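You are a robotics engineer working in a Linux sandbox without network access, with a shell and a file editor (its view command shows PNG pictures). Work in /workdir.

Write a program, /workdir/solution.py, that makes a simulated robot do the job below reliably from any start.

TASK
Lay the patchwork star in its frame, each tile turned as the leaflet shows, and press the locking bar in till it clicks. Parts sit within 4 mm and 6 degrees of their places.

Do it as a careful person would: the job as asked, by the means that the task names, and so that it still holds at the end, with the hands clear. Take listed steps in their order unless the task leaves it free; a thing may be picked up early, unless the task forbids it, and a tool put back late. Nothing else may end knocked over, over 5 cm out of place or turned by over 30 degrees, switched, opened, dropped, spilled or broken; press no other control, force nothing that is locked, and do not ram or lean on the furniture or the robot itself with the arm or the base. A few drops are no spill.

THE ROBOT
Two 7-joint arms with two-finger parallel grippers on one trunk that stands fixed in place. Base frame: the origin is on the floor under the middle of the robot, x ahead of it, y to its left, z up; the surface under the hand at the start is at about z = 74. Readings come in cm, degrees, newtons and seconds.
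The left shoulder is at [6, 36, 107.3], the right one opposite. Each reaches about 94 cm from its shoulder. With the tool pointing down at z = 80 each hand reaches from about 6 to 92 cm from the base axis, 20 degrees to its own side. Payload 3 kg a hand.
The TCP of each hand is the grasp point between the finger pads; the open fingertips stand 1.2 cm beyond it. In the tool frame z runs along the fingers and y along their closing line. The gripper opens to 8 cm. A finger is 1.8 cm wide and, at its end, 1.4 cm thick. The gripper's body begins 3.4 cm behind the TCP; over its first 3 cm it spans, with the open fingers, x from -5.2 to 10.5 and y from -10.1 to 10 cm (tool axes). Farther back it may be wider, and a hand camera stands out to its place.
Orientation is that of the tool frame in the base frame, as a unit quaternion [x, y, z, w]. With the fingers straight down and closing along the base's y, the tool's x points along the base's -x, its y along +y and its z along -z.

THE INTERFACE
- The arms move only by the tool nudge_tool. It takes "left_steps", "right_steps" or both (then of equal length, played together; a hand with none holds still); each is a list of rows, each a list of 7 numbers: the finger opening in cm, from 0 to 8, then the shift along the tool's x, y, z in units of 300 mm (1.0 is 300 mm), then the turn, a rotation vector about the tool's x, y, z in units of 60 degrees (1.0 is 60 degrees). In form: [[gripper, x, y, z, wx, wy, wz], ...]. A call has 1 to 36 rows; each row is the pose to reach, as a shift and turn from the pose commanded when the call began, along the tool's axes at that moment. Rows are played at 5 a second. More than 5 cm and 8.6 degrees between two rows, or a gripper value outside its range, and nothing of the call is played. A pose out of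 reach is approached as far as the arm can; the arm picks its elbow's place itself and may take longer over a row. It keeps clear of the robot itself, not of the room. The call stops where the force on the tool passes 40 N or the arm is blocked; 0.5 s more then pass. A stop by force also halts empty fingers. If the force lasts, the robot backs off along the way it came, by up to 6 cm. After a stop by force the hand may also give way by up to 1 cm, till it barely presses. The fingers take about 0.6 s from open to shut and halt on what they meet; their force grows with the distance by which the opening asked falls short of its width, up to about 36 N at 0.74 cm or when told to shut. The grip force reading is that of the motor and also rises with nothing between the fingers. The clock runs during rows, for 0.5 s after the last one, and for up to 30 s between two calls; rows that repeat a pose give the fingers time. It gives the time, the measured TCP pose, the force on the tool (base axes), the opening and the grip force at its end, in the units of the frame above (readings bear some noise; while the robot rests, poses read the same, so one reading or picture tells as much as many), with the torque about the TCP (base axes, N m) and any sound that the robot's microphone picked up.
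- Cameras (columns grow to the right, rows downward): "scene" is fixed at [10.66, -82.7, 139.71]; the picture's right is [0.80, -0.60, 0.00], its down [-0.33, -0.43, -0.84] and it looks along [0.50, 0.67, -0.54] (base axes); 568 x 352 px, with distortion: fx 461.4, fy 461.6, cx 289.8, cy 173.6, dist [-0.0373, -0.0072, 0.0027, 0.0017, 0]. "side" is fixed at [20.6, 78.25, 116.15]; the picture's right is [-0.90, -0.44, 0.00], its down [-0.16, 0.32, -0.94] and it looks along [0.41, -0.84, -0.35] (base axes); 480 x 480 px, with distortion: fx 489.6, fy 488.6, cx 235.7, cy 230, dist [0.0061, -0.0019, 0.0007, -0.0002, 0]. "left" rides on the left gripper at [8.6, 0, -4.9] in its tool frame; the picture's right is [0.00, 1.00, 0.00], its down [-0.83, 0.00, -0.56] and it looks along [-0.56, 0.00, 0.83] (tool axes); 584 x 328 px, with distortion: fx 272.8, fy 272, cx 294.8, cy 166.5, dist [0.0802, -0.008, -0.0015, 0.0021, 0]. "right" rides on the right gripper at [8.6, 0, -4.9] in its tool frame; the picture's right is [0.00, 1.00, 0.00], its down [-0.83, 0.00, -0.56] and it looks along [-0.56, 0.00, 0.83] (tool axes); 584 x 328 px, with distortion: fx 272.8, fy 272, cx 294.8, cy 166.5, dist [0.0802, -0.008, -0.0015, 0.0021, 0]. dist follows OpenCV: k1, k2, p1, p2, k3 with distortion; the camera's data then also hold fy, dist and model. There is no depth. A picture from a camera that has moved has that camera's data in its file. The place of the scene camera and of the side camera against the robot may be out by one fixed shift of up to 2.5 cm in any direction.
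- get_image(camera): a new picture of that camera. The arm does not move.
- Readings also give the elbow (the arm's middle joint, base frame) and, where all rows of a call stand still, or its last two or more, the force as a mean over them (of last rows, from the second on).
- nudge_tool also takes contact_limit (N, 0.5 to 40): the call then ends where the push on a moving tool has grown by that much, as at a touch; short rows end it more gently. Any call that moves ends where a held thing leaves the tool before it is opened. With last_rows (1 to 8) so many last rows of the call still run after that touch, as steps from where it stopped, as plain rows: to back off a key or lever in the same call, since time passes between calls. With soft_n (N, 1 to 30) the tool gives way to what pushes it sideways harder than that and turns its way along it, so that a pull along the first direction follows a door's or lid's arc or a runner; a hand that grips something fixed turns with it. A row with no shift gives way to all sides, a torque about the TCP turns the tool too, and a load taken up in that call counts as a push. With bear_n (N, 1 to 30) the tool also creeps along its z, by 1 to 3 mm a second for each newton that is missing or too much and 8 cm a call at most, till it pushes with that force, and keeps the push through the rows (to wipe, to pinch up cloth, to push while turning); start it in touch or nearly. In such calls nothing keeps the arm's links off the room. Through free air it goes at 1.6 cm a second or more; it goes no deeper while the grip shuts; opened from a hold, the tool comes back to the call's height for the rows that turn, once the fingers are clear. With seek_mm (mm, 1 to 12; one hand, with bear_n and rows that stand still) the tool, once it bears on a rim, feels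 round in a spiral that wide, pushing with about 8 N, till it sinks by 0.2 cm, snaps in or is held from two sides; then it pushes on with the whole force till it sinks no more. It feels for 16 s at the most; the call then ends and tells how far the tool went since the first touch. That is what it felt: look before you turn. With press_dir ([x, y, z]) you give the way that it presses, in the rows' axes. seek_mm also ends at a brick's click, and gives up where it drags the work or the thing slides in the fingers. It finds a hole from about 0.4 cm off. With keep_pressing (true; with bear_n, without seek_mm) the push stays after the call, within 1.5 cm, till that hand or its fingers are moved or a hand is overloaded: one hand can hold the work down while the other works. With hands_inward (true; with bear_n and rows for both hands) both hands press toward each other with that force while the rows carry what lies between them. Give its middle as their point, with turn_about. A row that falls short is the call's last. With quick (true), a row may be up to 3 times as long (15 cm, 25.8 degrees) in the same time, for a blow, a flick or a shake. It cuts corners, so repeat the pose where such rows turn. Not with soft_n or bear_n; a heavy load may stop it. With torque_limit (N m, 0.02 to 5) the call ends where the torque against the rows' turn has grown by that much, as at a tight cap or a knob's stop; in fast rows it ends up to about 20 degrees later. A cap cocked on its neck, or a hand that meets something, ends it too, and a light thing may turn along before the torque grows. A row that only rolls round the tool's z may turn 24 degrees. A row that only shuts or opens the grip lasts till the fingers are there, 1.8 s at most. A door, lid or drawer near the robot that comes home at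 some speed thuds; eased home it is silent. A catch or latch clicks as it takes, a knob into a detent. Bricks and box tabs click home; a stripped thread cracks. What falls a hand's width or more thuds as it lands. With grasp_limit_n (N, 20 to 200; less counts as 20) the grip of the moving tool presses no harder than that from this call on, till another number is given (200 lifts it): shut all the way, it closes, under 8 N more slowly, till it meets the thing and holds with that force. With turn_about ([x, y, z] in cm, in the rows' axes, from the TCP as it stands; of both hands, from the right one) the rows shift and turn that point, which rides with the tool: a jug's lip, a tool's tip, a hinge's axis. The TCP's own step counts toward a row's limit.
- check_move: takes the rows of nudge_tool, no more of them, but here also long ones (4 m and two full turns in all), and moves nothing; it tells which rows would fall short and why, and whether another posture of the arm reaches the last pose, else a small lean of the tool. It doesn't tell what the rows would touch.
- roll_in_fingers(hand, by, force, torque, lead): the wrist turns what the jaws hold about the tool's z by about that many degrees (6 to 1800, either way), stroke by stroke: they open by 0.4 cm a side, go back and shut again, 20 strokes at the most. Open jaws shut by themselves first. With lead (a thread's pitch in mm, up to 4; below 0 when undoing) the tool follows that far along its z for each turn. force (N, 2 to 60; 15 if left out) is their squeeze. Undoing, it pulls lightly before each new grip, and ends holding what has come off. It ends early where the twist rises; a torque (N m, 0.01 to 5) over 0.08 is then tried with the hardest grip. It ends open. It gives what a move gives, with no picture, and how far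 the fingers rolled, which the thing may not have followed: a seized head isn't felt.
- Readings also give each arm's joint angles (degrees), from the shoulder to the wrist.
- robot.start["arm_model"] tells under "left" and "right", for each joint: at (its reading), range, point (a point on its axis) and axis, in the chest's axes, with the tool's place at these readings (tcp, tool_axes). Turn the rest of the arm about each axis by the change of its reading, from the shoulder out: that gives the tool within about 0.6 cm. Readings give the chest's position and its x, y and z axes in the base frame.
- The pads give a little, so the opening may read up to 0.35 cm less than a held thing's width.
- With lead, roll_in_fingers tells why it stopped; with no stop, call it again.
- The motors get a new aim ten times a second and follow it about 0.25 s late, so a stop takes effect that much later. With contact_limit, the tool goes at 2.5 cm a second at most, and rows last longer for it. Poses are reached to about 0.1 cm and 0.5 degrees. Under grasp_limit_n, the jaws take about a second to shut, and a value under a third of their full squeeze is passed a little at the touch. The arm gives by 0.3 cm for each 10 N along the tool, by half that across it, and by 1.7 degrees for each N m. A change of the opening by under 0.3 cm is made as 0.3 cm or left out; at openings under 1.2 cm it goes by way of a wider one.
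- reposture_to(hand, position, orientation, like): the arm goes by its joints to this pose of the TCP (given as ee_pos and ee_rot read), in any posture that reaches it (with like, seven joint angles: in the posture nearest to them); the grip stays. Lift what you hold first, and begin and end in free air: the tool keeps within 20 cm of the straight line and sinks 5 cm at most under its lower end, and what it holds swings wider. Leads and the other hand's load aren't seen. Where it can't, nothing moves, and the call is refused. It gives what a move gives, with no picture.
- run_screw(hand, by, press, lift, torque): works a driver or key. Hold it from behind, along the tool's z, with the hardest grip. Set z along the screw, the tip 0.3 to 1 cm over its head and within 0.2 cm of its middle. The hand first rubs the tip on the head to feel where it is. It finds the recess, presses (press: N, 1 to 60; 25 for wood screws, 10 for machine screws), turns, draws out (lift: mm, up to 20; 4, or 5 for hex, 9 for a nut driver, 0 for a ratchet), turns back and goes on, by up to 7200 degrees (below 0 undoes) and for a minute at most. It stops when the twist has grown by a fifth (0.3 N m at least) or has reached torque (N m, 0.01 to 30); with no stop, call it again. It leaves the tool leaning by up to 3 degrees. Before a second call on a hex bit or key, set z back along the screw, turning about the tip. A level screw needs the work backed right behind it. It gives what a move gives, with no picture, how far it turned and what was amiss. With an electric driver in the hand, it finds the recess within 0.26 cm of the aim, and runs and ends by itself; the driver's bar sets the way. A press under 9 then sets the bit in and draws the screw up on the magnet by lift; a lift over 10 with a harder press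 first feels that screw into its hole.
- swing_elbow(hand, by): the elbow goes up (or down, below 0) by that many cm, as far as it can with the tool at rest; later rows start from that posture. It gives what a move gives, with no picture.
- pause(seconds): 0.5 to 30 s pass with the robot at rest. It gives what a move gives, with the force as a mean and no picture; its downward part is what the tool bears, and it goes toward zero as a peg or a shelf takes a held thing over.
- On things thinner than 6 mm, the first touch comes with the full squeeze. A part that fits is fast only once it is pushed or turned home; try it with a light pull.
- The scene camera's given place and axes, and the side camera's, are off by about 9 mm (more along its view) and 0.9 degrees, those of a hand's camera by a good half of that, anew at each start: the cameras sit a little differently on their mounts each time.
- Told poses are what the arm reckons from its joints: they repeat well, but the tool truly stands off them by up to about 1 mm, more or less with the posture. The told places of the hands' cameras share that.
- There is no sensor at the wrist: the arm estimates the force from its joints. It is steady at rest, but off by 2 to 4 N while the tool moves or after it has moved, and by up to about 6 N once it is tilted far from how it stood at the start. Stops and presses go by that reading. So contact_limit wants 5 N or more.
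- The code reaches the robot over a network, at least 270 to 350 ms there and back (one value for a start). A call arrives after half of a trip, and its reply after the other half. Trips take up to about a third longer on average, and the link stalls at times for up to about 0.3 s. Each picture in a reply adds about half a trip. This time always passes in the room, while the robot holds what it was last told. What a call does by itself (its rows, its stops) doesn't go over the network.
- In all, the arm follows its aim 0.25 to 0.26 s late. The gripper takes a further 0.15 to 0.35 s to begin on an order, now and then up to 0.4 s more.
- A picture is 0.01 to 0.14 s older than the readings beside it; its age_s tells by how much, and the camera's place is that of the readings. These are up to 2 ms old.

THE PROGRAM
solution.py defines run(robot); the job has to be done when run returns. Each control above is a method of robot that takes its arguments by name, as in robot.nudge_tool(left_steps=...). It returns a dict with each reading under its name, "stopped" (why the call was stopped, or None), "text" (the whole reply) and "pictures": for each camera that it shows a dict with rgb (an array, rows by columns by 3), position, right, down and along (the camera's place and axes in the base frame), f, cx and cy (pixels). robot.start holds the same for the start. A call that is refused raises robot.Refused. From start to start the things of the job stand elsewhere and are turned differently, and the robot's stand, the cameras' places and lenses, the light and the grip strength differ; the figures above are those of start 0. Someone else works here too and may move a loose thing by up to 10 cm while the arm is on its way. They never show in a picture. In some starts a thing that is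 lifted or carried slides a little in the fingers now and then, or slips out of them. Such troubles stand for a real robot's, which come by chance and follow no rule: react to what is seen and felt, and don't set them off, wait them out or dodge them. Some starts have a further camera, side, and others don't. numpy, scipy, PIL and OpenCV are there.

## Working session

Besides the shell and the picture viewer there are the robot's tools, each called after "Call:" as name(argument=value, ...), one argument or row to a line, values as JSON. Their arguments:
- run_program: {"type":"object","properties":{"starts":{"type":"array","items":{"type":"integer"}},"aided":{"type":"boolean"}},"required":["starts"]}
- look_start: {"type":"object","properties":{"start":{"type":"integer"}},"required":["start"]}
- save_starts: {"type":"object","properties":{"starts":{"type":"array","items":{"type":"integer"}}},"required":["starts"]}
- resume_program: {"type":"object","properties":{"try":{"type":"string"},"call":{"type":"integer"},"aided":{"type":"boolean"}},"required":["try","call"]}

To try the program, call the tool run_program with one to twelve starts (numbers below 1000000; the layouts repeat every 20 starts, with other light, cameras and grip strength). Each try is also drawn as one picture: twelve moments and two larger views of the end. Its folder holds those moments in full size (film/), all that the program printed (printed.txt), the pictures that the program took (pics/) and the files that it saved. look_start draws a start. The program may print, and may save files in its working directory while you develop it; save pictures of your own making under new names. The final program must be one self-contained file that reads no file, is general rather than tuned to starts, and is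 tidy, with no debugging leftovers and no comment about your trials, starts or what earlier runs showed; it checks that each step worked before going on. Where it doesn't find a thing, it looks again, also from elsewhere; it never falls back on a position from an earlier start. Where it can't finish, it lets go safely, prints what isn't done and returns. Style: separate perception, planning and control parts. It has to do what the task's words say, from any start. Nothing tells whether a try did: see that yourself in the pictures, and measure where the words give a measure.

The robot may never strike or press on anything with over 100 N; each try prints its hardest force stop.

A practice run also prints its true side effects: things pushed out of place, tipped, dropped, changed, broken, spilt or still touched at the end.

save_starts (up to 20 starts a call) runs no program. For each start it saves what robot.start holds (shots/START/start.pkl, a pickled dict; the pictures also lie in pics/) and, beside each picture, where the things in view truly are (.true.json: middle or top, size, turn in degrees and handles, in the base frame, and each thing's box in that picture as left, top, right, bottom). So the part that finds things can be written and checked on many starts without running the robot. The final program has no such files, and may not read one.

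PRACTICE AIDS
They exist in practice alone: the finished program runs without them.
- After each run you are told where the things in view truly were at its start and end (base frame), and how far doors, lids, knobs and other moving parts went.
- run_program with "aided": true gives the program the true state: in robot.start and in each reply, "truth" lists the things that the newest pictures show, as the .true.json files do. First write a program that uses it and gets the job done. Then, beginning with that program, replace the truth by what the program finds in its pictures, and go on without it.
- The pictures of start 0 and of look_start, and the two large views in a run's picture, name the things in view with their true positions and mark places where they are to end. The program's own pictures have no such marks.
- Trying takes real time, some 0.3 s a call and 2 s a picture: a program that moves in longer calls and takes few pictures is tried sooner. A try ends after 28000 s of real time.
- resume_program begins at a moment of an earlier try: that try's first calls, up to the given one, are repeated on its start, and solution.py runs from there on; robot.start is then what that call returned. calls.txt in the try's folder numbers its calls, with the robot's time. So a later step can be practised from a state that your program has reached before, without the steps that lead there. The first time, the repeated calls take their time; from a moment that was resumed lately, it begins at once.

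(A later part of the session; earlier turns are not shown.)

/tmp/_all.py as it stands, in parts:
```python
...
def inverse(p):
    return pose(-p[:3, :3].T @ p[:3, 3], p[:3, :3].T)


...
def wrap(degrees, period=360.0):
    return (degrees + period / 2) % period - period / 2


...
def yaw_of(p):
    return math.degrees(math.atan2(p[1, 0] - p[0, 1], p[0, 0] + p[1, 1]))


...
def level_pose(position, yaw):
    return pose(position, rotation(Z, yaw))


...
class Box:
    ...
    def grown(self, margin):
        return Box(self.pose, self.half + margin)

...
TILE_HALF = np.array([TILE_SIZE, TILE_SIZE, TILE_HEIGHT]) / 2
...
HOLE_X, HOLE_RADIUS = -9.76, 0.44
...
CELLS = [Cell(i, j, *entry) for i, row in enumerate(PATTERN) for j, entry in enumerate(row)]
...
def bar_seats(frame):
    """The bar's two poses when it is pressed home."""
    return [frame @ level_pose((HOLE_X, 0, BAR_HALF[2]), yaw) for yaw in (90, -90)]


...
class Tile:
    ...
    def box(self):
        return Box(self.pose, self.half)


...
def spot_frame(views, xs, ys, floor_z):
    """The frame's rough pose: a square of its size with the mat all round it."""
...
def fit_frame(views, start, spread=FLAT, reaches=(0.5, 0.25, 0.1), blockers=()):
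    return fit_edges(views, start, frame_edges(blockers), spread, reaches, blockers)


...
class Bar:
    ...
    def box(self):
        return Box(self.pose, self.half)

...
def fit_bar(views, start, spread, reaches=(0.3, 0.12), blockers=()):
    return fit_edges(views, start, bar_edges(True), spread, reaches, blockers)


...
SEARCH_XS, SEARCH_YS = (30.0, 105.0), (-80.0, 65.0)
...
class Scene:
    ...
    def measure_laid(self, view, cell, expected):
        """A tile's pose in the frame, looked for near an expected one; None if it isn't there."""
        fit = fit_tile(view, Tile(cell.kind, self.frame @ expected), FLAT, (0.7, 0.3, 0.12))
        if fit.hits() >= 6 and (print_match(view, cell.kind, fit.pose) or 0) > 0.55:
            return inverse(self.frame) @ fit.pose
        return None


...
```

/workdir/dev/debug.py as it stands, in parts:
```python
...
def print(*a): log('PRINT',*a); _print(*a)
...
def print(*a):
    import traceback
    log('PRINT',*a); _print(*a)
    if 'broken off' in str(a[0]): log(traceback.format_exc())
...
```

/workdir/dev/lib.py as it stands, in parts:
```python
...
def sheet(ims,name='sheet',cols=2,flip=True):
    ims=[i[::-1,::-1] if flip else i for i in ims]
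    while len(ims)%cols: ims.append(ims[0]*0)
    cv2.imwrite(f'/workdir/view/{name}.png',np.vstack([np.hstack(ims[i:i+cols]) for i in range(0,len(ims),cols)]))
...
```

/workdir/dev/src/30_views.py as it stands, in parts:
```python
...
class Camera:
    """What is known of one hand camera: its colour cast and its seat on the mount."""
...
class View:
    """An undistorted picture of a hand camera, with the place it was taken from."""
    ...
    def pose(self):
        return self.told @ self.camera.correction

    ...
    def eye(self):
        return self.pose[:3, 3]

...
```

View /workdir/runs/025_start74/film.png

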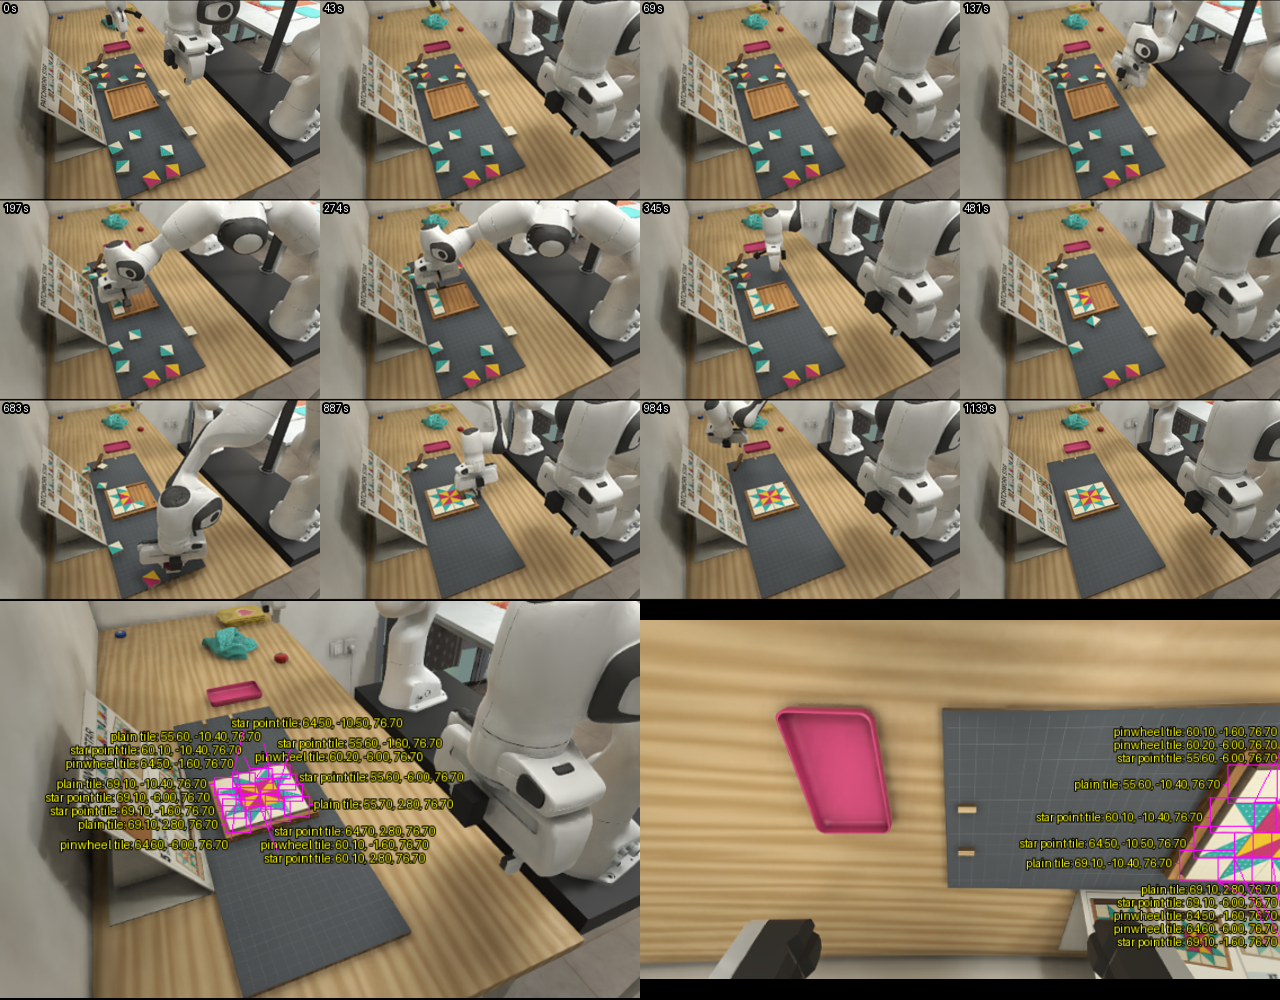

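Call:
run_program(
  starts=[81,82,83,84,85,86,87,88,89,90,91,94],
)

```text
start 81: the program ran to its end; ended at 956 s after 529 calls; force stops 0; side effects: none; picture: runs/026_start81/film.png
truly, at the start (base frame, cm): plain tile middle [46.7, 26.2, 75.8], turned 54.0 degrees; star point tile middle [62.5, 13.3, 75.9], turned 1.0 degrees; star point tile middle [70.7, -36.7, 75.9], turned -94.0 degrees; plain tile middle [55.8, 13.3, 75.9], turned 8.0 degrees; star point tile middle [62.0, 21.1, 75.9], turned 3.0 degrees; pinwheel tile middle [46.0, -17.7, 75.6], turned 16.0 degrees; pinwheel tile middle [79.2, 25.0, 75.5], turned -132.0 degrees; star point tile middle [70.9, -20.9, 75.9], turned -4.0 degrees; star point tile middle [60.7, 36.9, 75.9], turned -117.0 degrees; pinwheel tile middle [69.4, 37.9, 75.9], turned -104.0 degrees; pinwheel tile middle [62.1, -37.0, 75.9], turned -176.0 degrees; star point tile middle [64.3, -20.0, 75.9], turned 119.0 degrees; plain tile middle [72.7, -28.4, 75.9], turned -164.0 degrees; star point tile middle [68.3, 29.4, 75.9], turned 34.0 degrees; star point tile middle [63.8, -29.7, 75.9], turned 141.0 degrees; plain tile middle [54.6, -34.3, 75.9], turned -17.0 degrees
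truly, at the end (base frame, cm): plain tile middle [55.6, -10.4, 76.7], turned 0.0 degrees; star point tile middle [69.0, -1.4, 76.7], turned 90.0 degrees; star point tile middle [55.5, -1.6, 76.7], turned 0.0 degrees; plain tile middle [68.9, 3.0, 76.7], turned -90.0 degrees; star point tile middle [69.0, -5.8, 76.7], turned -180.0 degrees; pinwheel tile middle [60.0, -5.9, 76.7], turned -90.0 degrees; pinwheel tile middle [60.0, -1.5, 76.7], turned -180.0 degrees; star point tile middle [60.0, -10.5, 76.7], turned 90.0 degrees; star point tile middle [60.0, 2.9, 76.7], turned -180.0 degrees; pinwheel tile middle [64.6, -5.8, 76.7], turned 0.0 degrees; pinwheel tile middle [64.5, -1.4, 76.7], turned 90.0 degrees; star point tile middle [64.4, 3.0, 76.7], turned -90.0 degrees; plain tile middle [68.9, -10.4, 76.7], turned -91.0 degrees; star point tile middle [64.4, -10.3, 76.7], turned 0.0 degrees; star point tile middle [55.6, -6.0, 76.7], turned -90.0 degrees; plain tile middle [55.5, 2.8, 76.7], turned 0.0 degrees
The star is laid and the bar has clicked home.

start 82: the program ran to its end; ended at 952 s after 519 calls; force stops 0; side effects: none; picture: runs/026_start82/film.png
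truly, at the start (base frame, cm): plain tile middle [54.0, -10.0, 74.9], turned 61.0 degrees; star point tile middle [72.5, 13.3, 75.9], turned 1.0 degrees; star point tile middle [83.5, -30.9, 75.9], turned 176.0 degrees; plain tile middle [58.1, 28.7, 75.9], turned 118.0 degrees; star point tile middle [74.8, 38.5, 75.9], turned -141.0 degrees; pinwheel tile middle [58.9, -32.9, 75.9], turned -9.0 degrees; pinwheel tile middle [69.0, 31.2, 75.9], turned 168.0 degrees; star point tile middle [80.9, -20.9, 75.9], turned -4.0 degrees; star point tile middle [78.0, 21.7, 75.9], turned 23.0 degrees; pinwheel tile middle [69.5, 20.7, 75.9], turned 5.0 degrees; pinwheel tile middle [72.1, -37.0, 75.9], turned -176.0 degrees; star point tile middle [73.9, -21.2, 75.9], turned -67.0 degrees; plain tile middle [88.4, -39.5, 75.6], turned -172.0 degrees; star point tile middle [80.2, 11.7, 75.9], turned 38.0 degrees; star point tile middle [77.6, -29.5, 75.9], turned 92.0 degrees; plain tile middle [54.0, -24.3, 74.9], turned -104.0 degrees
truly, at the end (base frame, cm): plain tile middle [79.1, 2.8, 76.7], turned 180.0 degrees; star point tile middle [79.1, -1.6, 76.7], turned 90.0 degrees; star point tile middle [74.6, 2.8, 76.7], turned -90.0 degrees; plain tile middle [65.8, 2.8, 76.7], turned 0.0 degrees; star point tile middle [70.2, 2.8, 76.7], turned 180.0 degrees; pinwheel tile middle [74.7, -1.6, 76.7], turned 90.0 degrees; pinwheel tile middle [70.3, -6.1, 76.7], turned -90.0 degrees; star point tile middle [65.9, -6.0, 76.7], turned -90.0 degrees; star point tile middle [70.2, -10.5, 76.7], turned 90.0 degrees; pinwheel tile middle [70.3, -1.6, 76.7], turned -180.0 degrees; pinwheel tile middle [74.7, -6.1, 76.7], turned 0.0 degrees; star point tile middle [79.1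, -6.1, 76.7], turned 180.0 degrees; plain tile middle [65.7, -10.5, 76.7], turned -90.0 degrees; star point tile middle [65.8, -1.6, 76.7], turned 0.0 degrees; star point tile middle [74.6, -10.5, 76.7], turned 0.0 degrees; plain tile middle [79.0, -10.6, 76.7], turned -180.0 degrees
The star is laid and the bar has clicked home.

start 83: the program ran to its end; ended at 1005 s after 560 calls; force stops 0; side effects: none; picture: runs/026_start83/film.png
truly, at the start (base frame, cm): plain tile middle [51.8, 25.5, 75.7], turned 83.0 degrees; star point tile middle [75.8, 25.0, 75.9], turned 51.0 degrees; star point tile middle [74.8, -25.3, 75.9], turned 63.0 degrees; plain tile middle [51.4, 16.5, 75.6], turned -20.0 degrees; star point tile middle [83.8, 27.2, 75.6], turned 139.0 degrees; pinwheel tile middle [52.4, -21.7, 75.9], turned -65.0 degrees; pinwheel tile middle [63.4, 37.6, 75.9], turned -111.0 degrees; star point tile middle [78.5, -18.0, 75.9], turned -100.0 degrees; star point tile middle [78.2, 42.9, 75.9], turned 81.0 degrees; pinwheel tile middle [70.4, 16.9, 75.9], turned 33.0 degrees; pinwheel tile middle [67.1, -32.0, 75.9], turned -176.0 degrees; star point tile middle [66.0, -14.3, 75.9], turned 83.0 degrees; plain tile middle [81.7, -32.5, 75.9], turned -178.0 degrees; star point tile middle [70.9, 40.2, 75.9], turned -142.0 degrees; star point tile middle [65.1, -23.0, 75.9], turned -116.0 degrees; plain tile middle [56.5, -12.8, 75.9], turned 93.0 degrees
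truly, at the end (base frame, cm): plain tile middle [60.6, -5.4, 76.7], turned 179.0 degrees; star point tile middle [69.5, -5.5, 76.7], turned -1.0 degrees; star point tile middle [65.1, -5.6, 76.7], turned 90.0 degrees; plain tile middle [73.9, -5.5, 76.7], turned 89.0 degrees; star point tile middle [60.7, -1.0, 76.7], turned -91.0 degrees; pinwheel tile middle [69.6, -1.1, 76.7], turned -1.0 degrees; pinwheel tile middle [65.1, -1.1, 76.7], turned -91.0 degrees; star point tile middle [60.8, 3.4, 76.7], turned 0.0 degrees; star point tile middle [69.6, 7.8, 76.7], turned -90.0 degrees; pinwheel tile middle [69.6, 3.4, 76.7], turned 89.0 degrees; pinwheel tile middle [65.2, 3.3, 76.7], turned 179.0 degrees; star point tile middle [74.0, 3.4, 76.7], turned 89.0 degrees; plain tile middle [60.8, 7.8, 76.7], turned -90.0 degrees; star point tile middle [74.0, -1.1, 76.7], turned 179.0 degrees; star point tile middle [65.2, 7.8, 76.7], turned 180.0 degrees; plain tile middle [74.1, 7.8, 76.7], turned 180.0 degrees
the plain tile of row 1, place 1: the tile was not where it had been seen
The star is laid and the bar has clicked home.

start 84: the program ran to its end; ended at 1068 s after 605 calls; force stops 0; side effects: none; picture: runs/026_start84/film.png
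truly, at the start (base frame, cm): plain tile middle [45.3, 0.7, 75.5], turned -118.0 degrees; star point tile middle [59.1, 23.3, 75.9], turned -51.0 degrees; star point tile middle [70.7, -26.7, 75.9], turned -94.0 degrees; plain tile middle [51.8, 42.1, 75.9], turned 126.0 degrees; star point tile middle [66.3, 47.5, 75.9], turned 25.0 degrees; pinwheel tile middle [44.6, -10.6, 74.9], turned 3.0 degrees; pinwheel tile middle [65.6, 32.4, 75.9], turned -155.0 degrees; star point tile middle [70.9, -10.9, 75.9], turned -4.0 degrees; star point tile middle [74.8, 46.7, 75.9], turned 119.0 degrees; pinwheel tile middle [71.9, 24.4, 75.9], turned -155.0 degrees; pinwheel tile middle [64.7, -23.4, 75.9], turned 1.0 degrees; star point tile middle [63.4, -14.6, 75.9], turned -12.0 degrees; plain tile middle [73.4, -18.5, 75.9], turned 5.0 degrees; star point tile middle [77.7, 32.2, 75.8], turned 48.0 degrees; star point tile middle [77.8, -28.7, 75.8], turned -141.0 degrees; plain tile middle [55.2, -26.1, 75.9], turned -29.0 degrees
truly, at the end (base frame, cm): plain tile middle [69.0, 12.7, 76.7], turned 180.0 degrees; star point tile middle [69.0, 3.9, 76.7], turned 180.0 degrees; star point tile middle [60.2, 12.7, 76.7], turned 180.0 degrees; plain tile middle [69.0, -0.5, 76.7], turned 0.0 degrees; star point tile middle [64.6, 12.7, 76.7], turned -90.0 degrees; pinwheel tile middle [64.6, 8.3, 76.7], turned 90.0 degrees; pinwheel tile middle [64.6, 3.9, 76.7], turned 0.0 degrees; star point tile middle [60.1, -0.6, 76.7], turned 90.0 degrees; star point tile middle [64.6, -0.5, 76.7], turned 0.0 degrees; pinwheel tile middle [60.2, 3.9, 76.7], turned -90.0 degrees; pinwheel tile middle [60.2, 8.3, 76.7], turned 180.0 degrees; star point tile middle [69.0,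 8.3, 76.7], turned 90.0 degrees; plain tile middle [55.8, 12.7, 76.7], turned 90.0 degrees; star point tile middle [55.7, 3.9, 76.7], turned -90.0 degrees; star point tile middle [55.8, 8.3, 76.7], turned 0.0 degrees; plain tile middle [55.6, -0.5, 76.7], turned 0.0 degrees
the pinwheel tile of row 3, place 3: the tile slipped out of the fingers
the locking bar: it slipped out of the fingers
The star is laid and the bar has clicked home.

start 85: the program ran to its end; ended at 960 s after 539 calls; force stops 0; side effects: none; picture: runs/026_start85/film.png
truly, at the start (base frame, cm): plain tile middle [45.5, 26.0, 75.5], turned 50.0 degrees; star point tile middle [61.4, 24.4, 75.9], turned -180.0 degrees; star point tile middle [74.1, -28.2, 75.9], turned 63.0 degrees; plain tile middle [54.4, 26.1, 75.9], turned 117.0 degrees; star point tile middle [69.3, 37.8, 75.9], turned -87.0 degrees; pinwheel tile middle [46.5, 3.2, 75.7], turned 27.0 degrees; pinwheel tile middle [59.6, 38.8, 75.9], turned 179.0 degrees; star point tile middle [70.9, -10.9, 75.9], turned -4.0 degrees; star point tile middle [76.6, 31.4, 75.9], turned 51.0 degrees; pinwheel tile middle [63.3, 31.2, 75.9], turned -177.0 degrees; pinwheel tile middle [59.9, -29.6, 75.9], turned 94.0 degrees; star point tile middle [62.2, -10.9, 75.9], turned 175.0 degrees; plain tile middle [70.9, -18.8, 75.9], turned -178.0 degrees; star point tile middle [66.3, 45.7, 75.9], turned -66.0 degrees; star point tile middle [64.5, -17.5, 75.9], turned 108.0 degrees; plain tile middle [51.5, -19.5, 75.9], turned -103.0 degrees
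truly, at the end (base frame, cm): plain tile middle [55.7, -0.6, 76.7], turned 0.0 degrees; star point tile middle [69.0, 4.0, 76.7], turned -180.0 degrees; star point tile middle [55.7, 3.9, 76.7], turned -90.0 degrees; plain tile middle [68.9, 12.8, 76.7], turned -180.0 degrees; star point tile middle [64.5, 12.8, 76.7], turned -90.0 degrees; pinwheel tile middle [64.5, 8.4, 76.7], turned 90.0 degrees; pinwheel tile middle [60.0, 8.4, 76.7], turned 179.0 degrees; star point tile middle [60.1, -0.7, 76.7], turned 90.0 degrees; star point tile middle [55.6, 8.4, 76.7], turned 0.0 degrees; pinwheel tile middle [64.5, 4.0, 76.7], turned 0.0 degrees; pinwheel tile middle [60.1, 3.8, 76.7], turned -90.0 degrees; star point tile middle [69.0, 8.4, 76.7], turned 90.0 degrees; plain tile middle [55.7, 12.8, 76.7], turned -90.0 degrees; star point tile middle [64.5, -0.4, 76.7], turned 0.0 degrees; star point tile middle [60.1, 12.8, 76.7], turned -180.0 degrees; plain tile middle [69.0, -0.4, 76.7], turned 0.0 degrees
The star is laid and the bar has clicked home.

start 86: the program ran to its end; ended at 1220 s after 698 calls; force stops 0; side effects: none; picture: runs/026_start86/film.png
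truly, at the start (base frame, cm): plain tile middle [49.0, 0.2, 74.9], turned 158.0 degrees; star point tile middle [67.5, 8.3, 75.9], turned 1.0 degrees; star point tile middle [82.6, -42.5, 75.8], turned 118.0 degrees; plain tile middle [60.9, 6.1, 75.9], turned 44.0 degrees; star point tile middle [73.5, 30.7, 75.9], turned 66.0 degrees; pinwheel tile middle [50.4, -35.4, 75.5], turned 66.0 degrees; pinwheel tile middle [69.4, 22.8, 75.9], turned -60.0 degrees; star point tile middle [75.9, -25.9, 75.9], turned -4.0 degrees; star point tile middle [69.5, 15.1, 75.9], turned 16.0 degrees; pinwheel tile middle [77.1, 13.0, 75.9], turned 10.0 degrees; pinwheel tile middle [67.1, -42.0, 75.9], turned -176.0 degrees; star point tile middle [67.2, -25.9, 75.9], turned 175.0 degrees; plain tile middle [77.8, -33.1, 75.9], turned 66.0 degrees; star point tile middle [76.7, 20.2, 75.9], turned -9.0 degrees; star point tile middle [65.7, -35.6, 75.9], turned -86.0 degrees; plain tile middle [55.3, -46.5, 75.9], turned -71.0 degrees
truly, at the end (base frame, cm): plain tile middle [74.0, -2.0, 76.7], turned -89.0 degrees; star point tile middle [69.6, -15.3, 76.7], turned 0.0 degrees; star point tile middle [60.7, -10.9, 76.7], turned -90.0 degrees; plain tile middle [74.0, -15.4, 76.7], turned 90.0 degrees; star point tile middle [65.0, -2.0, 76.7], turned -180.0 degrees; pinwheel tile middle [69.5, -6.4, 76.7], turned 90.0 degrees; pinwheel tile middle [65.1, -6.4, 76.7], turned -180.0 degrees; star point tile middle [60.7, -6.5, 76.7], turned 0.0 degrees; star point tile middle [65.2, -15.3, 76.7], turned 90.0 degrees; pinwheel tile middle [65.1, -10.8, 76.7], turned -90.0 degrees; pinwheel tile middle [69.5, -10.9, 76.7], turned 0.0 degrees; star point tile middle [74.0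, -10.9, 76.7], turned -180.0 degrees; plain tile middle [60.6, -2.1, 76.7], turned 90.0 degrees; star point tile middle [74.0, -6.4, 76.7], turned 91.0 degrees; star point tile middle [69.5, -2.0, 76.7], turned -90.0 degrees; plain tile middle [60.7, -15.4, 76.7], turned 0.0 degrees
the pinwheel tile of row 2, place 3: something kept the tile out of its cell
the plain tile of row 4, place 1: something kept the tile out of its cell
The star is laid and the bar has clicked home.

start 87: the program ran to its end; ended at 1186 s after 653 calls; force stops 0; side effects: none; picture: runs/026_start87/film.png
truly, at the start (base frame, cm): plain tile middle [54.1, 6.4, 74.9], turned -43.0 degrees; star point tile middle [80.7, 11.0, 75.9], turned 60.0 degrees; star point tile middle [80.7, -36.7, 75.9], turned -94.0 degrees; plain tile middle [60.3, 21.8, 75.9], turned 54.0 degrees; star point tile middle [88.4, 22.8, 75.6], turned 41.0 degrees; pinwheel tile middle [63.2, -31.9, 75.9], turned -43.0 degrees; pinwheel tile middle [88.6, 33.3, 75.6], turned -17.0 degrees; star point tile middle [79.8, -21.4, 75.9], turned -3.0 degrees; star point tile middle [70.1, 10.4, 75.9], turned -8.0 degrees; pinwheel tile middle [68.1, 36.4, 75.9], turned -120.0 degrees; pinwheel tile middle [87.6, -36.2, 75.8], turned 72.0 degrees; star point tile middle [70.2, -22.5, 75.9], turned -145.0 degrees; plain tile middle [80.9, -28.8, 75.9], turned -178.0 degrees; star point tile middle [76.2, 25.3, 75.9], turned -8.0 degrees; star point tile middle [72.2, -38.0, 75.9], turned -140.0 degrees; plain tile middle [55.8, -19.3, 75.6], turned -148.0 degrees
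truly, at the end (base frame, cm): plain tile middle [65.7, -10.5, 76.7], turned -90.0 degrees; star point tile middle [74.6, -10.6, 76.7], turned 0.0 degrees; star point tile middle [65.8, -1.7, 76.7], turned 0.0 degrees; plain tile middle [79.0, 2.7, 76.7], turned -90.0 degrees; star point tile middle [65.8, -6.1, 76.7], turned -90.0 degrees; pinwheel tile middle [74.6, -1.7, 76.7], turned 90.0 degrees; pinwheel tile middle [70.2, -1.7, 76.7], turned 180.0 degrees; star point tile middle [70.2, -10.7, 76.7], turned 90.0 degrees; star point tile middle [79.1, -6.1, 76.7], turned 180.0 degrees; pinwheel tile middle [74.6, -6.2, 76.7], turned 0.0 degrees; pinwheel tile middle [70.2, -6.2, 76.7], turned -90.0 degrees; star point tile middle [79.1, -1.7, 76.7], turned 90.0 degrees; plain tile middle [79.1, -10.5, 76.7], turned -90.0 degrees; star point tile middle [70.2, 2.7, 76.7], turned 180.0 degrees; star point tile middle [74.6, 2.7, 76.7], turned -90.0 degrees; plain tile middle [65.8, 2.8, 76.7], turned -90.0 degrees
the pinwheel tile of row 3, place 3: the fingers didn't get hold of the tile
the plain tile of row 4, place 1: seen from near, the grip had no room
the star tile of row 4, place 3: seen from near, the grip had no room
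The star is laid and the bar has clicked home.

start 88: the program ran to its end; ended at 1007 s after 564 calls; force stops 0; side effects: none; picture: runs/026_start88/film.png
truly, at the start (base frame, cm): plain tile middle [46.6, 14.8, 75.7], turned 134.0 degrees; star point tile middle [67.3, 22.3, 75.9], turned 111.0 degrees; star point tile middle [77.7, -43.1, 75.8], turned -117.0 degrees; plain tile middle [43.9, -6.6, 74.9], turned 26.0 degrees; star point tile middle [57.9, 22.2, 75.9], turned 143.0 degrees; pinwheel tile middle [47.7, -36.2, 75.9], turned -48.0 degrees; pinwheel tile middle [74.4, 38.0, 75.9], turned 82.0 degrees; star point tile middle [71.3, -22.1, 75.9], turned 99.0 degrees; star point tile middle [74.7, 24.6, 75.9], turned 143.0 degrees; pinwheel tile middle [61.1, 30.9, 75.9], turned -64.0 degrees; pinwheel tile middle [61.6, -37.8, 75.9], turned 5.0 degrees; star point tile middle [58.6, -20.3, 75.9], turned -115.0 degrees; plain tile middle [77.7, -32.8, 75.8], turned -110.0 degrees; star point tile middle [66.1, 37.8, 75.9], turned -172.0 degrees; star point tile middle [66.4, -28.9, 75.9], turned -99.0 degrees; plain tile middle [44.9, -17.6, 75.4], turned 34.0 degrees
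truly, at the end (base frame, cm): plain tile middle [55.6, 2.7, 76.7], turned 90.0 degrees; star point tile middle [64.5, -10.4, 76.7], turned 0.0 degrees; star point tile middle [55.6, -1.7, 76.7], turned 0.0 degrees; plain tile middle [68.9, 2.9, 76.7], turned -90.0 degrees; star point tile middle [69.0, -5.9, 76.7], turned -180.0 degrees; pinwheel tile middle [60.2, -6.0, 76.7], turned -90.0 degrees; pinwheel tile middle [64.5, -1.6, 76.7], turned 90.0 degrees; star point tile middle [60.0, 2.8, 76.7], turned -180.0 degrees; star point tile middle [55.7, -6.1, 76.7], turned -89.0 degrees; pinwheel tile middle [64.6, -6.0, 76.7], turned 1.0 degrees; pinwheel tile middle [60.1, -1.6, 76.7], turned -180.0 degrees; star point tile middle [69.0, -1.5, 76.7], turned 90.0 degrees; plain tile middle [55.6, -10.5, 76.7], turned -90.0 degrees; star point tile middle [64.5, 2.8, 76.7], turned -90.0 degrees; star point tile middle [60.1, -10.5, 76.7], turned 90.0 degrees; plain tile middle [69.0, -10.4, 76.7], turned -90.0 degrees
the star tile of row 2, place 4: the tile was not where it had been seen
The star is laid and the bar has clicked home.

start 89: the program ran to its end; ended at 1023 s after 583 calls; force stops 0; side effects: none; picture: runs/026_start89/film.png
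truly, at the start (base frame, cm): plain tile middle [50.6, -14.9, 75.5], turned 171.0 degrees; star point tile middle [66.7, 13.8, 75.9], turned -28.0 degrees; star point tile middle [65.7, -34.7, 75.9], turned 18.0 degrees; plain tile middle [58.4, 19.0, 75.9], turned 148.0 degrees; star point tile middle [69.1, 32.7, 75.9], turned -112.0 degrees; pinwheel tile middle [58.4, -40.9, 75.9], turned -57.0 degrees; pinwheel tile middle [78.7, 33.8, 75.9], turned 180.0 degrees; star point tile middle [75.9, -25.9, 75.9], turned -4.0 degrees; star point tile middle [84.8, 22.7, 75.4], turned -7.0 degrees; pinwheel tile middle [76.2, 15.3, 75.9], turned 126.0 degrees; pinwheel tile middle [65.9, -43.1, 75.9], turned -78.0 degrees; star point tile middle [67.2, -25.9, 75.9], turned 175.0 degrees; plain tile middle [82.8, -34.5, 75.8], turned -119.0 degrees; star point tile middle [65.5, 6.5, 75.9], turned -9.0 degrees; star point tile middle [75.2, -32.5, 75.9], turned 82.0 degrees; plain tile middle [56.1, -26.2, 75.9], turned 83.0 degrees
truly, at the end (base frame, cm): plain tile middle [74.0, -2.2, 76.7], turned -90.0 degrees; star point tile middle [69.6, -2.2, 76.7], turned -90.0 degrees; star point tile middle [69.5, -15.5, 76.7], turned 0.0 degrees; plain tile middle [60.7, -2.2, 76.7], turned 180.0 degrees; star point tile middle [60.7, -6.6, 76.7], turned 0.0 degrees; pinwheel tile middle [69.6, -6.6, 76.7], turned 90.0 degrees; pinwheel tile middle [69.6, -11.1, 76.7], turned -1.0 degrees; star point tile middle [65.1, -15.5, 76.7], turned 90.0 degrees; star point tile middle [60.6, -11.0, 76.7], turned -90.0 degrees; pinwheel tile middle [65.2, -6.6, 76.7], turned 180.0 degrees; pinwheel tile middle [65.1, -11.0, 76.7], turned -90.0 degrees; star point tile middle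 [74.0, -11.1, 76.7], turned 179.0 degrees; plain tile middle [60.7, -15.5, 76.7], turned -90.0 degrees; star point tile middle [74.0, -6.6, 76.7], turned 90.0 degrees; star point tile middle [65.1, -2.2, 76.7], turned 180.0 degrees; plain tile middle [74.0, -15.5, 76.7], turned 90.0 degrees
the plain tile of row 1, place 4: the fingers didn't get hold of the tile
The star is laid and the bar has clicked home.

start 90: the program ran to its end; ended at 1095 s after 626 calls; force stops 0; side effects: none; picture: runs/026_start90/film.png
truly, at the start (base frame, cm): plain tile middle [44.8, -12.8, 74.9], turned 7.0 degrees; star point tile middle [77.9, 24.8, 75.8], turned -125.0 degrees; star point tile middle [77.1, -35.5, 75.9], turned -65.0 degrees; plain tile middle [51.6, 14.3, 75.9], turned 155.0 degrees; star point tile middle [68.9, 13.4, 75.9], turned 108.0 degrees; pinwheel tile middle [45.1, 0.9, 75.5], turned -123.0 degrees; pinwheel tile middle [64.2, 32.8, 75.9], turned 127.0 degrees; star point tile middle [70.9, -20.9, 75.9], turned -4.0 degrees; star point tile middle [70.6, 21.2, 75.9], turned -4.0 degrees; pinwheel tile middle [72.1, 39.3, 75.8], turned 156.0 degrees; pinwheel tile middle [62.1, -37.0, 75.9], turned -176.0 degrees; star point tile middle [59.5, -25.7, 75.9], turned -20.0 degrees; plain tile middle [70.3, -38.4, 75.9], turned -96.0 degrees; star point tile middle [60.3, 14.3, 75.9], turned -10.0 degrees; star point tile middle [77.9, -44.2, 75.7], turned 179.0 degrees; plain tile middle [45.0, -6.3, 75.4], turned -100.0 degrees
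truly, at the end (base frame, cm): plain tile middle [69.1, -10.5, 76.7], turned 90.0 degrees; star point tile middle [55.8, -6.1, 76.7], turned -90.0 degrees; star point tile middle [64.6, -10.6, 76.7], turned 0.0 degrees; plain tile middle [55.8, 2.7, 76.7], turned -180.0 degrees; star point tile middle [60.2, 2.7, 76.7], turned -180.0 degrees; pinwheel tile middle [64.6, -1.7, 76.7], turned 90.0 degrees; pinwheel tile middle [60.2, -1.7, 76.7], turned -180.0 degrees; star point tile middle [60.2, -10.6, 76.7], turned 90.0 degrees; star point tile middle [69.0, -6.1, 76.7], turned -180.0 degrees; pinwheel tile middle [60.2, -6.1, 76.7], turned -90.0 degrees; pinwheel tile middle [64.6, -6.1, 76.7], turned 0.0 degrees; star point tile middle [64.6, 2.7, 76.7], turned -90.0 degrees; plain tile middle [55.8, -10.6, 76.7], turned 0.0 degrees; star point tile middle [69.0, -1.7, 76.7], turned 90.0 degrees; star point tile middle [55.8, -1.7, 76.7], turned 0.0 degrees; plain tile middle [69.0, 2.7, 76.7], turned 0.0 degrees
the plain tile of row 1, place 4: the tile slipped out of the fingers
the plain tile of row 1, place 4: the tile was not where it had been seen
the pinwheel tile of row 3, place 3: the tile slipped out of the fingers
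the plain tile of row 4, place 4: the tile was not where it had been seen
The star is laid and the bar has clicked home.

start 91: the program ran to its end; ended at 1027 s after 597 calls; force stops 0; side effects: none; picture: runs/026_start91/film.png
truly, at the start (base frame, cm): plain tile middle [63.8, 30.6, 75.9], turned -73.0 degrees; star point tile middle [84.9, 41.8, 75.9], turned 81.0 degrees; star point tile middle [84.7, -32.3, 75.9], turned -121.0 degrees; plain tile middle [55.1, 20.2, 75.5], turned -40.0 degrees; star point tile middle [70.8, 22.4, 75.9], turned 78.0 degrees; pinwheel tile middle [55.1, -16.6, 75.4], turned 78.0 degrees; pinwheel tile middle [77.7, 34.4, 75.9], turned 71.0 degrees; star point tile middle [82.5, -17.8, 75.9], turned -92.0 degrees; star point tile middle [81.7, 22.7, 75.9], turned -84.0 degrees; pinwheel tile middle [89.0, 34.8, 75.5], turned 67.0 degrees; pinwheel tile middle [76.0, -32.8, 75.9], turned -32.0 degrees; star point tile middle [72.2, -15.9, 75.9], turned 175.0 degrees; plain tile middle [84.8, -24.6, 75.9], turned 111.0 degrees; star point tile middle [72.1, 41.0, 75.9], turned 95.0 degrees; star point tile middle [72.4, -23.9, 75.9], turned 3.0 degrees; plain tile middle [60.5, -34.4, 75.9], turned 66.0 degrees
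truly, at the end (base frame, cm): plain tile middle [79.0, 7.8, 76.7], turned 0.0 degrees; star point tile middle [74.6, -5.4, 76.7], turned 0.0 degrees; star point tile middle [65.8, -1.2, 76.7], turned -90.0 degrees; plain tile middle [65.8, 7.7, 76.7], turned -90.0 degrees; star point tile middle [79.0, 3.4, 76.7], turned 90.0 degrees; pinwheel tile middle [74.6, -1.0, 76.7], turned 0.0 degrees; pinwheel tile middle [74.6, 3.4, 76.7], turned 90.0 degrees; star point tile middle [65.8, 3.2, 76.7], turned 0.0 degrees; star point tile middle [70.2, 7.8, 76.7], turned -180.0 degrees; pinwheel tile middle [70.2, -1.0, 76.7], turned -90.0 degrees; pinwheel tile middle [70.2, 3.4, 76.7], turned 179.0 degrees; star point tile middle [79.1, -1.1, 76.7], turned -180.0 degrees; plain tile middle [65.8, -5.6, 76.7], turned -180.0 degrees; star point tile middle [74.6, 7.8, 76.7], turned -90.0 degrees; star point tile middle [70.2, -5.6, 76.7], turned 90.0 degrees; plain tile middle [79.0, -5.5, 76.7], turned 90.0 degrees
the pinwheel tile of row 3, place 3: seen from near, the grip had no room
The star is laid and the bar has clicked home.

start 94: the program ran to its end; ended at 1152 s after 648 calls; force stops 0; side effects: none; picture: runs/026_start94/film.png
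truly, at the start (base frame, cm): plain tile middle [45.8, 23.9, 75.5], turned -175.0 degrees; star point tile middle [57.9, 29.0, 75.9], turned -15.0 degrees; star point tile middle [78.4, -37.4, 75.6], turned 172.0 degrees; plain tile middle [46.4, -1.5, 75.6], turned 108.0 degrees; star point tile middle [66.3, 17.6, 75.9], turned 171.0 degrees; pinwheel tile middle [50.5, -28.3, 75.9], turned 156.0 degrees; pinwheel tile middle [66.7, 37.1, 75.9], turned 12.0 degrees; star point tile middle [72.7, -18.7, 75.9], turned -23.0 degrees; star point tile middle [74.7, 20.7, 75.9], turned 9.0 degrees; pinwheel tile middle [59.2, 37.0, 75.9], turned -16.0 degrees; pinwheel tile middle [69.1, -27.2, 75.9], turned 92.0 degrees; star point tile middle [61.4, -20.1, 75.9], turned -167.0 degrees; plain tile middle [69.2, -37.0, 75.9], turned 128.0 degrees; star point tile middle [74.2, 29.1, 75.9], turned -107.0 degrees; star point tile middle [75.5, -29.2, 75.9], turned 3.0 degrees; plain tile middle [51.8, -19.7, 75.9], turned 55.0 degrees
truly, at the end (base frame, cm): plain tile middle [55.6, -10.6, 76.7], turned -90.0 degrees; star point tile middle [64.5, 2.8, 76.7], turned -90.0 degrees; star point tile middle [55.7, -6.2, 76.7], turned -90.0 degrees; plain tile middle [69.0, 2.8, 76.7], turned -180.0 degrees; star point tile middle [69.0, -6.0, 76.7], turned -180.0 degrees; pinwheel tile middle [64.6, -1.6, 76.7], turned 90.0 degrees; pinwheel tile middle [60.2, -6.1, 76.7], turned -90.0 degrees; star point tile middle [60.2, -10.6, 76.7], turned 90.0 degrees; star point tile middle [60.1, 2.8, 76.7], turned -180.0 degrees; pinwheel tile middle [60.2, -1.6, 76.7], turned -180.0 degrees; pinwheel tile middle [64.6, -6.0, 76.7], turned 0.0 degrees; star point tile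 middle [69.0, -1.6, 76.7], turned 90.0 degrees; plain tile middle [55.6, 2.7, 76.7], turned 90.0 degrees; star point tile middle [64.6, -10.4, 76.7], turned 0.0 degrees; star point tile middle [55.8, -1.8, 76.7], turned 0.0 degrees; plain tile middle [69.0, -10.4, 76.7], turned -90.0 degrees
the star tile of row 2, place 1: the tile slipped out of the fingers
the star tile of row 4, place 2: something kept the tile out of its cell
the locking bar: it slipped out of the fingers
The star is laid and the bar has clicked home.
```

```bash
cd /workdir; ls runs/026_start81 runs/026_start81/film; ls runs/026_start81/pics | tail -4; cat dev/t27.py; ls start0 start0/pics; cat shots/0/pics/*scene.true.json | head -c 1500
```

```text
runs/026_start81:
calls.txt
film
film.png
pics
printed.txt
solution.py

runs/026_start81/film:
00_0s.png
01_25s.png
02_70s.png
03_124s.png
04_178s.png
05_226s.png
06_316s.png
07_392s.png
08_539s.png
09_667s.png
10_866s.png
11_956s.png
573_right.json
573_right.png
576_right.json
576_right.png
exec(open('/workdir/dev/lib.py').read())
for run in sorted(glob.glob('/workdir/runs/%s*'%sys.argv[1])):
    n=len(stream(run)); cams,V=views(run,only=[n-1]); v=V[n-1]; sc=scene_of(states(run)[-1][2]); sc.loose=[]; sc.bar=Bar(bar_seats(sc.frame)[0])
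    if len(sc.laid)<16: continue
    sc.track_frame([v]); off=[]
    for c in CELLS:
        p=sc.measure_laid(v,c,c.pose()); off.append((np.nan,)*2 if p is None else (p-c.pose())[:2,3])
    off=np.array(off); r=np.hypot(*off.T); k=np.nanargmax(r)
    print(run[-7:],np.isnan(r).sum(),'max %.2f'%r[k],k,off[k],'last',off[15],'row4 x',off[12:,0],flush=True)
start0:
pics

start0/pics:
000_left.json
000_left.png
000_right.json
000_right.png
000_scene.json
000_scene.png
000_side.json
000_side.png
{"time_s": 0.0, "things": [{"name": "plain tile", "centre": [49.3, 6.5, 74.9], "size": [4.4, 4.4, 1.8], "yaw": 13.0, "tilt": 0, "foot_top_z": [74.0, 75.8], "box": [181, 169, 207, 189]}, {"name": "star point tile", "centre": [68.9, 9.8, 75.9], "size": [4.4, 4.4, 1.8], "yaw": 87.0, "tilt": 0, "foot_top_z": [75.0, 76.8], "box": [243, 138, 265, 154]}, {"name": "star point tile", "centre": [78.3, -43.2, 75.9], "size": [4.4, 4.4, 1.8], "yaw": -36.0, "tilt": 0, "foot_top_z": [75.0, 76.8], "box": [421, 225, 450, 246]}, {"name": "plain tile", "centre": [53.6, 23.0, 75.9], "size": [4.4, 4.4, 1.8], "yaw": 122.0, "tilt": 0, "foot_top_z": [75.0, 76.8], "box": [169, 136, 192, 152]}, {"name": "star point tile", "centre": [84.4, 26.8, 75.4], "size": [4.4, 4.4, 1.8], "yaw": 94.0, "tilt": 15, "foot_top_z": [74.0, 76.8], "box": [256, 106, 273, 117]}, {"name": "pinwheel tile", "centre": [51.7, -7.7, 75.7], "size": [4.4, 4.4, 1.8], "yaw": -95.0, "tilt": 23, "foot_top_z": [74.0, 77.5], "box": [219, 188, 245, 213]}, {"name": "pinwheel tile", "centre": [69.6, 33.9, 75.9], "size": [4.4, 4.4, 1.8], "yaw": 125.0, "tilt": 0, "foot_top_z": [75.0, 76.8], "box": [203, 108, 223, 120]}, {"name": "star point tile", "centre": [75.9, -25.9, 75.9], "size": [4.4, 4.4, 1.8], "yaw": -4.0, "tilt": 0, "foot_top_z": [75.0, 76.8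], "box": [352, 189, 380, 211]}, {"name": "star point tile", "centre": [80.9, 17.7, 75.9], "size": [4.4, 4.4, 1.8], "yaw": -157.0, "tilt": 0, "foot_top_z": [75.0, 76.8], "box": [263, 117, 284, 1
```

View /workdir/start0/pics/000_scene.png

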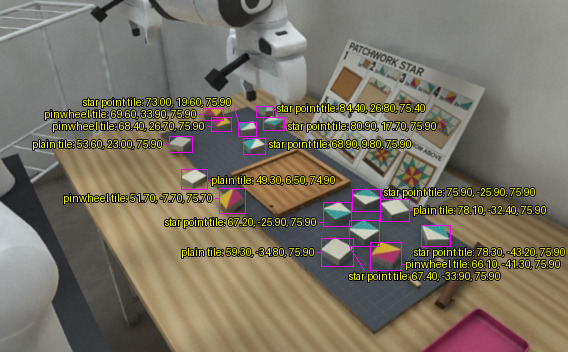

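```bash
cd /workdir; cat > dev/t60.py <<'E'
exec(open('/workdir/dev/lib.py').read())
from PIL import Image
def load(f):
    j=json.load(open(f[:-4]+'.json')); j['rgb']=np.array(Image.open(f).convert('RGB')); return j
ims=[]
for run in sorted(glob.glob('/workdir/runs/%s*'%sys.argv[1])):
    fs=sorted(glob.glob(run+'/pics/*.png'),key=lambda f:int(os.path.basename(f).split('_')[0]))
    im=cv2.imread(fs[-1])[::-1,::-1][:, 132:452].copy()
    cv2.putText(im,run.split('_')[-1],(4,320),0,0.6,(0,255,0),2); ims.append(im)
sheet(ims,cols=4,flip=False)
print(load(fs[-1]).keys())
E
python3 dev/t60.py 026
```

```text
dict_keys(['position', 'right', 'down', 'along', 'f', 'cx', 'cy', 'fy', 'dist', 'model', 'age_s', 'rgb'])
```

View /workdir/view/sheet.png

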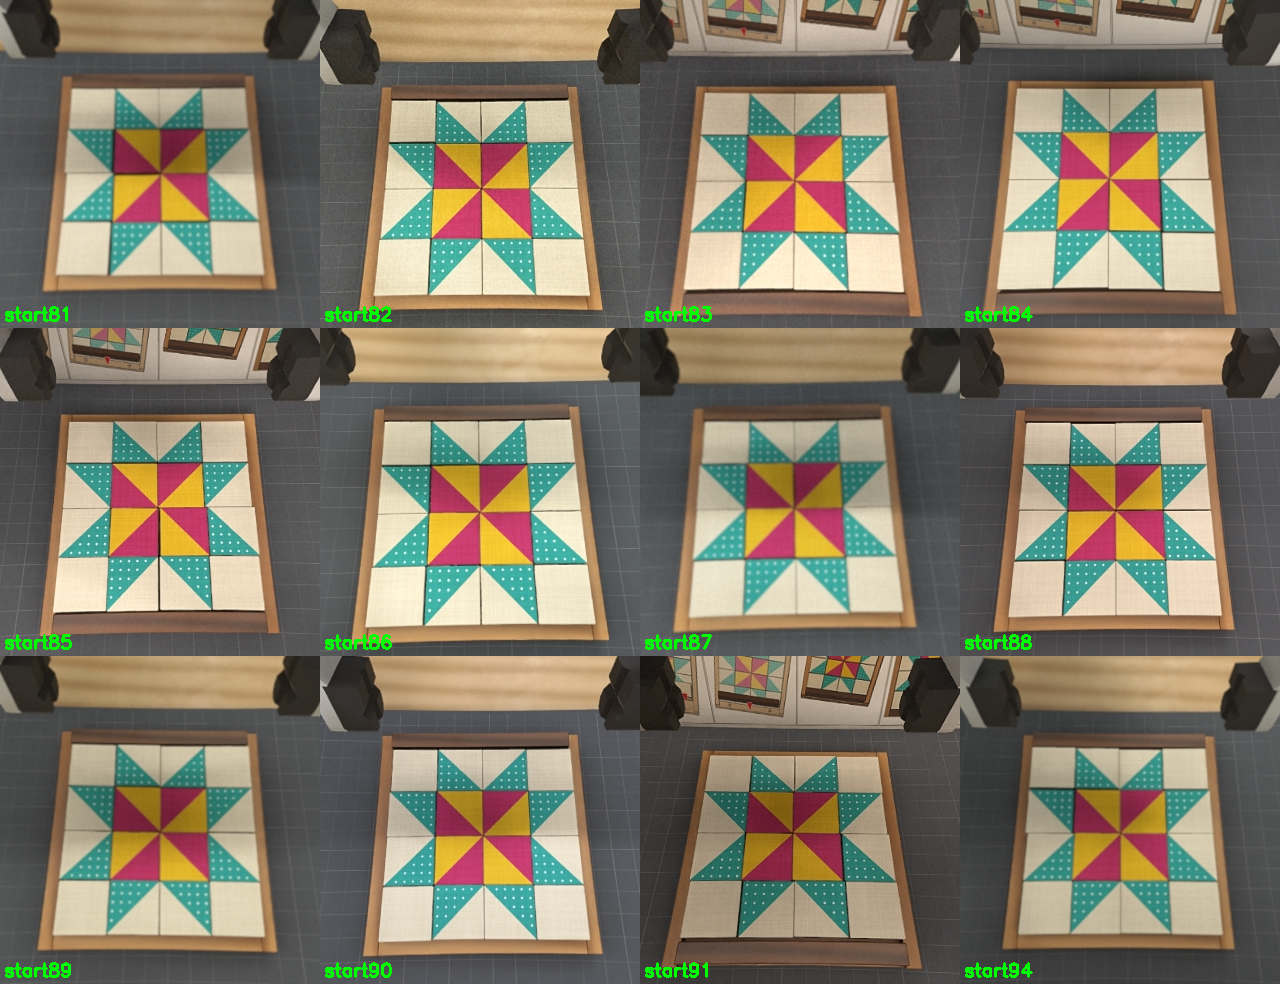

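```bash
cd /workdir; cat > dev/t61.py <<'E'
exec(open('/workdir/dev/lib.py').read())
from PIL import Image
def load(f):
    j=json.load(open(f[:-4]+'.json')); j['rgb']=np.array(Image.open(f).convert('RGB')); return j
for run in sorted(glob.glob('/workdir/runs/%s*'%sys.argv[1])):
    fs=sorted(glob.glob(run+'/pics/*.png'),key=lambda f:int(os.path.basename(f).split('_')[0]))
    cam=Camera()
    for f in fs[-4:][::-1]:
        v=View(load(f),cam,8.0)
        if v.eye[2]>95: break
    sc=Scene(); sc.frame=spot_frame([v],SEARCH_XS,SEARCH_YS,75.8)
    if sc.frame is None: print(run,'no frame'); continue
    fr=sc.frame
    for k in range(3):
        bl=[Box(fr@c.pose(),TILE_HALF) for c in CELLS]+[Bar(bar_seats(fr)[0]).box()]
        fr=fit_frame([v],fr,np.array([2,2,1,1,1,5.]),(1.0,0.5,0.2,0.1) if k==0 else (0.2,0.1),bl).pose
    # the camera's seat is taken from the frame, so that the frame lies level on its floor
    lev=level_pose((*fr[:2,3],75.8),yaw_of(fr)); cam.correction=inverse(v.told)@lev@inverse(fr)@v.told; sc.frame=lev
    off=[];yaws=[]
    for c in CELLS:
        p=sc.measure_laid(v,c,c.pose()); off.append((np.nan,)*2 if p is None else (p-c.pose())[:2,3]); yaws.append(0 if p is None else abs(wrap(yaw_of(p)-c.yaw)))
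    off=np.array(off); r=np.hypot(*off.T); k=np.nanargmax(r)
    b=fit_bar([v],bar_seats(lev)[0],np.array([.3,.3,.3,2,2,2.]),(0.3,0.12),[x.grown((.2,.2,.1)) for x in (Box(lev@c.pose(),TILE_HALF) for c in CELLS)])
    print(run.split('_')[-1],'unseen',np.isnan(r).sum(),'max %.2f'%r[k],k,off[k],'yaw %.1f'%max(yaws),'bar',(inverse(lev)@b.pose)[:3,3]-(HOLE_X,0,0.9),flush=True)
E
python3 dev/t61.py 026
python3 - <<'E'
import cv2,glob,os,numpy as np
fs=sorted(glob.glob('/workdir/runs/026_start82/pics/*.png'),key=lambda f:int(os.path.basename(f).split('_')[0]))
a=cv2.resize(cv2.imread(fs[5])[::-1,::-1],None,fx=1.5,fy=1.5,interpolation=cv2.INTER_CUBIC)
b=cv2.resize(cv2.imread(fs[1])[::-1,::-1],None,fx=1.5,fy=1.5,interpolation=cv2.INTER_CUBIC)
cv2.imwrite('/workdir/view/sheet.png',np.vstack([a,b]))
E
```

```text
start81 unseen 0 max 0.25 6 [0.12 0.22] yaw 1.0 bar [ 0.02 -0.01  0.05]
start82 unseen 0 max 0.29 14 [0.28 0.09] yaw 0.9 bar [0.06 0.   0.1 ]
start83 unseen 0 max 0.25 13 [0.17 0.18] yaw 1.0 bar [0.05 0.02 0.11]
start84 unseen 0 max 0.27 7 [0.05 0.27] yaw 0.4 bar [0.04 0.07 0.17]
start85 unseen 0 max 0.26 7 [0.05 0.25] yaw 0.9 bar [ 0.06 -0.09  0.21]
start86 unseen 3 max 1.22 1 [0.96 0.76] yaw 0.8 bar [ 0.12  0.03 -0.08]
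start87 unseen 0 max 0.27 15 [0.1  0.25] yaw 0.5 bar [0.02 0.   0.06]
start88 unseen 0 max 0.33 14 [0.22 0.25] yaw 1.2 bar [0.06 0.01 0.11]
start89 unseen 0 max 0.24 7 [0.08 0.23] yaw 0.6 bar [ 0.05 -0.02  0.09]
start90 unseen 0 max 0.28 15 [0.17 0.22] yaw 0.3 bar [ 0.06 -0.02  0.11]
start91 unseen 0 max 0.26 7 [0.01 0.26] yaw 0.5 bar [-0.11  0.01  0.16]
start94 unseen 0 max 0.27 7 [0.08 0.26] yaw 0.9 bar [ 0.04 -0.02  0.08]
```

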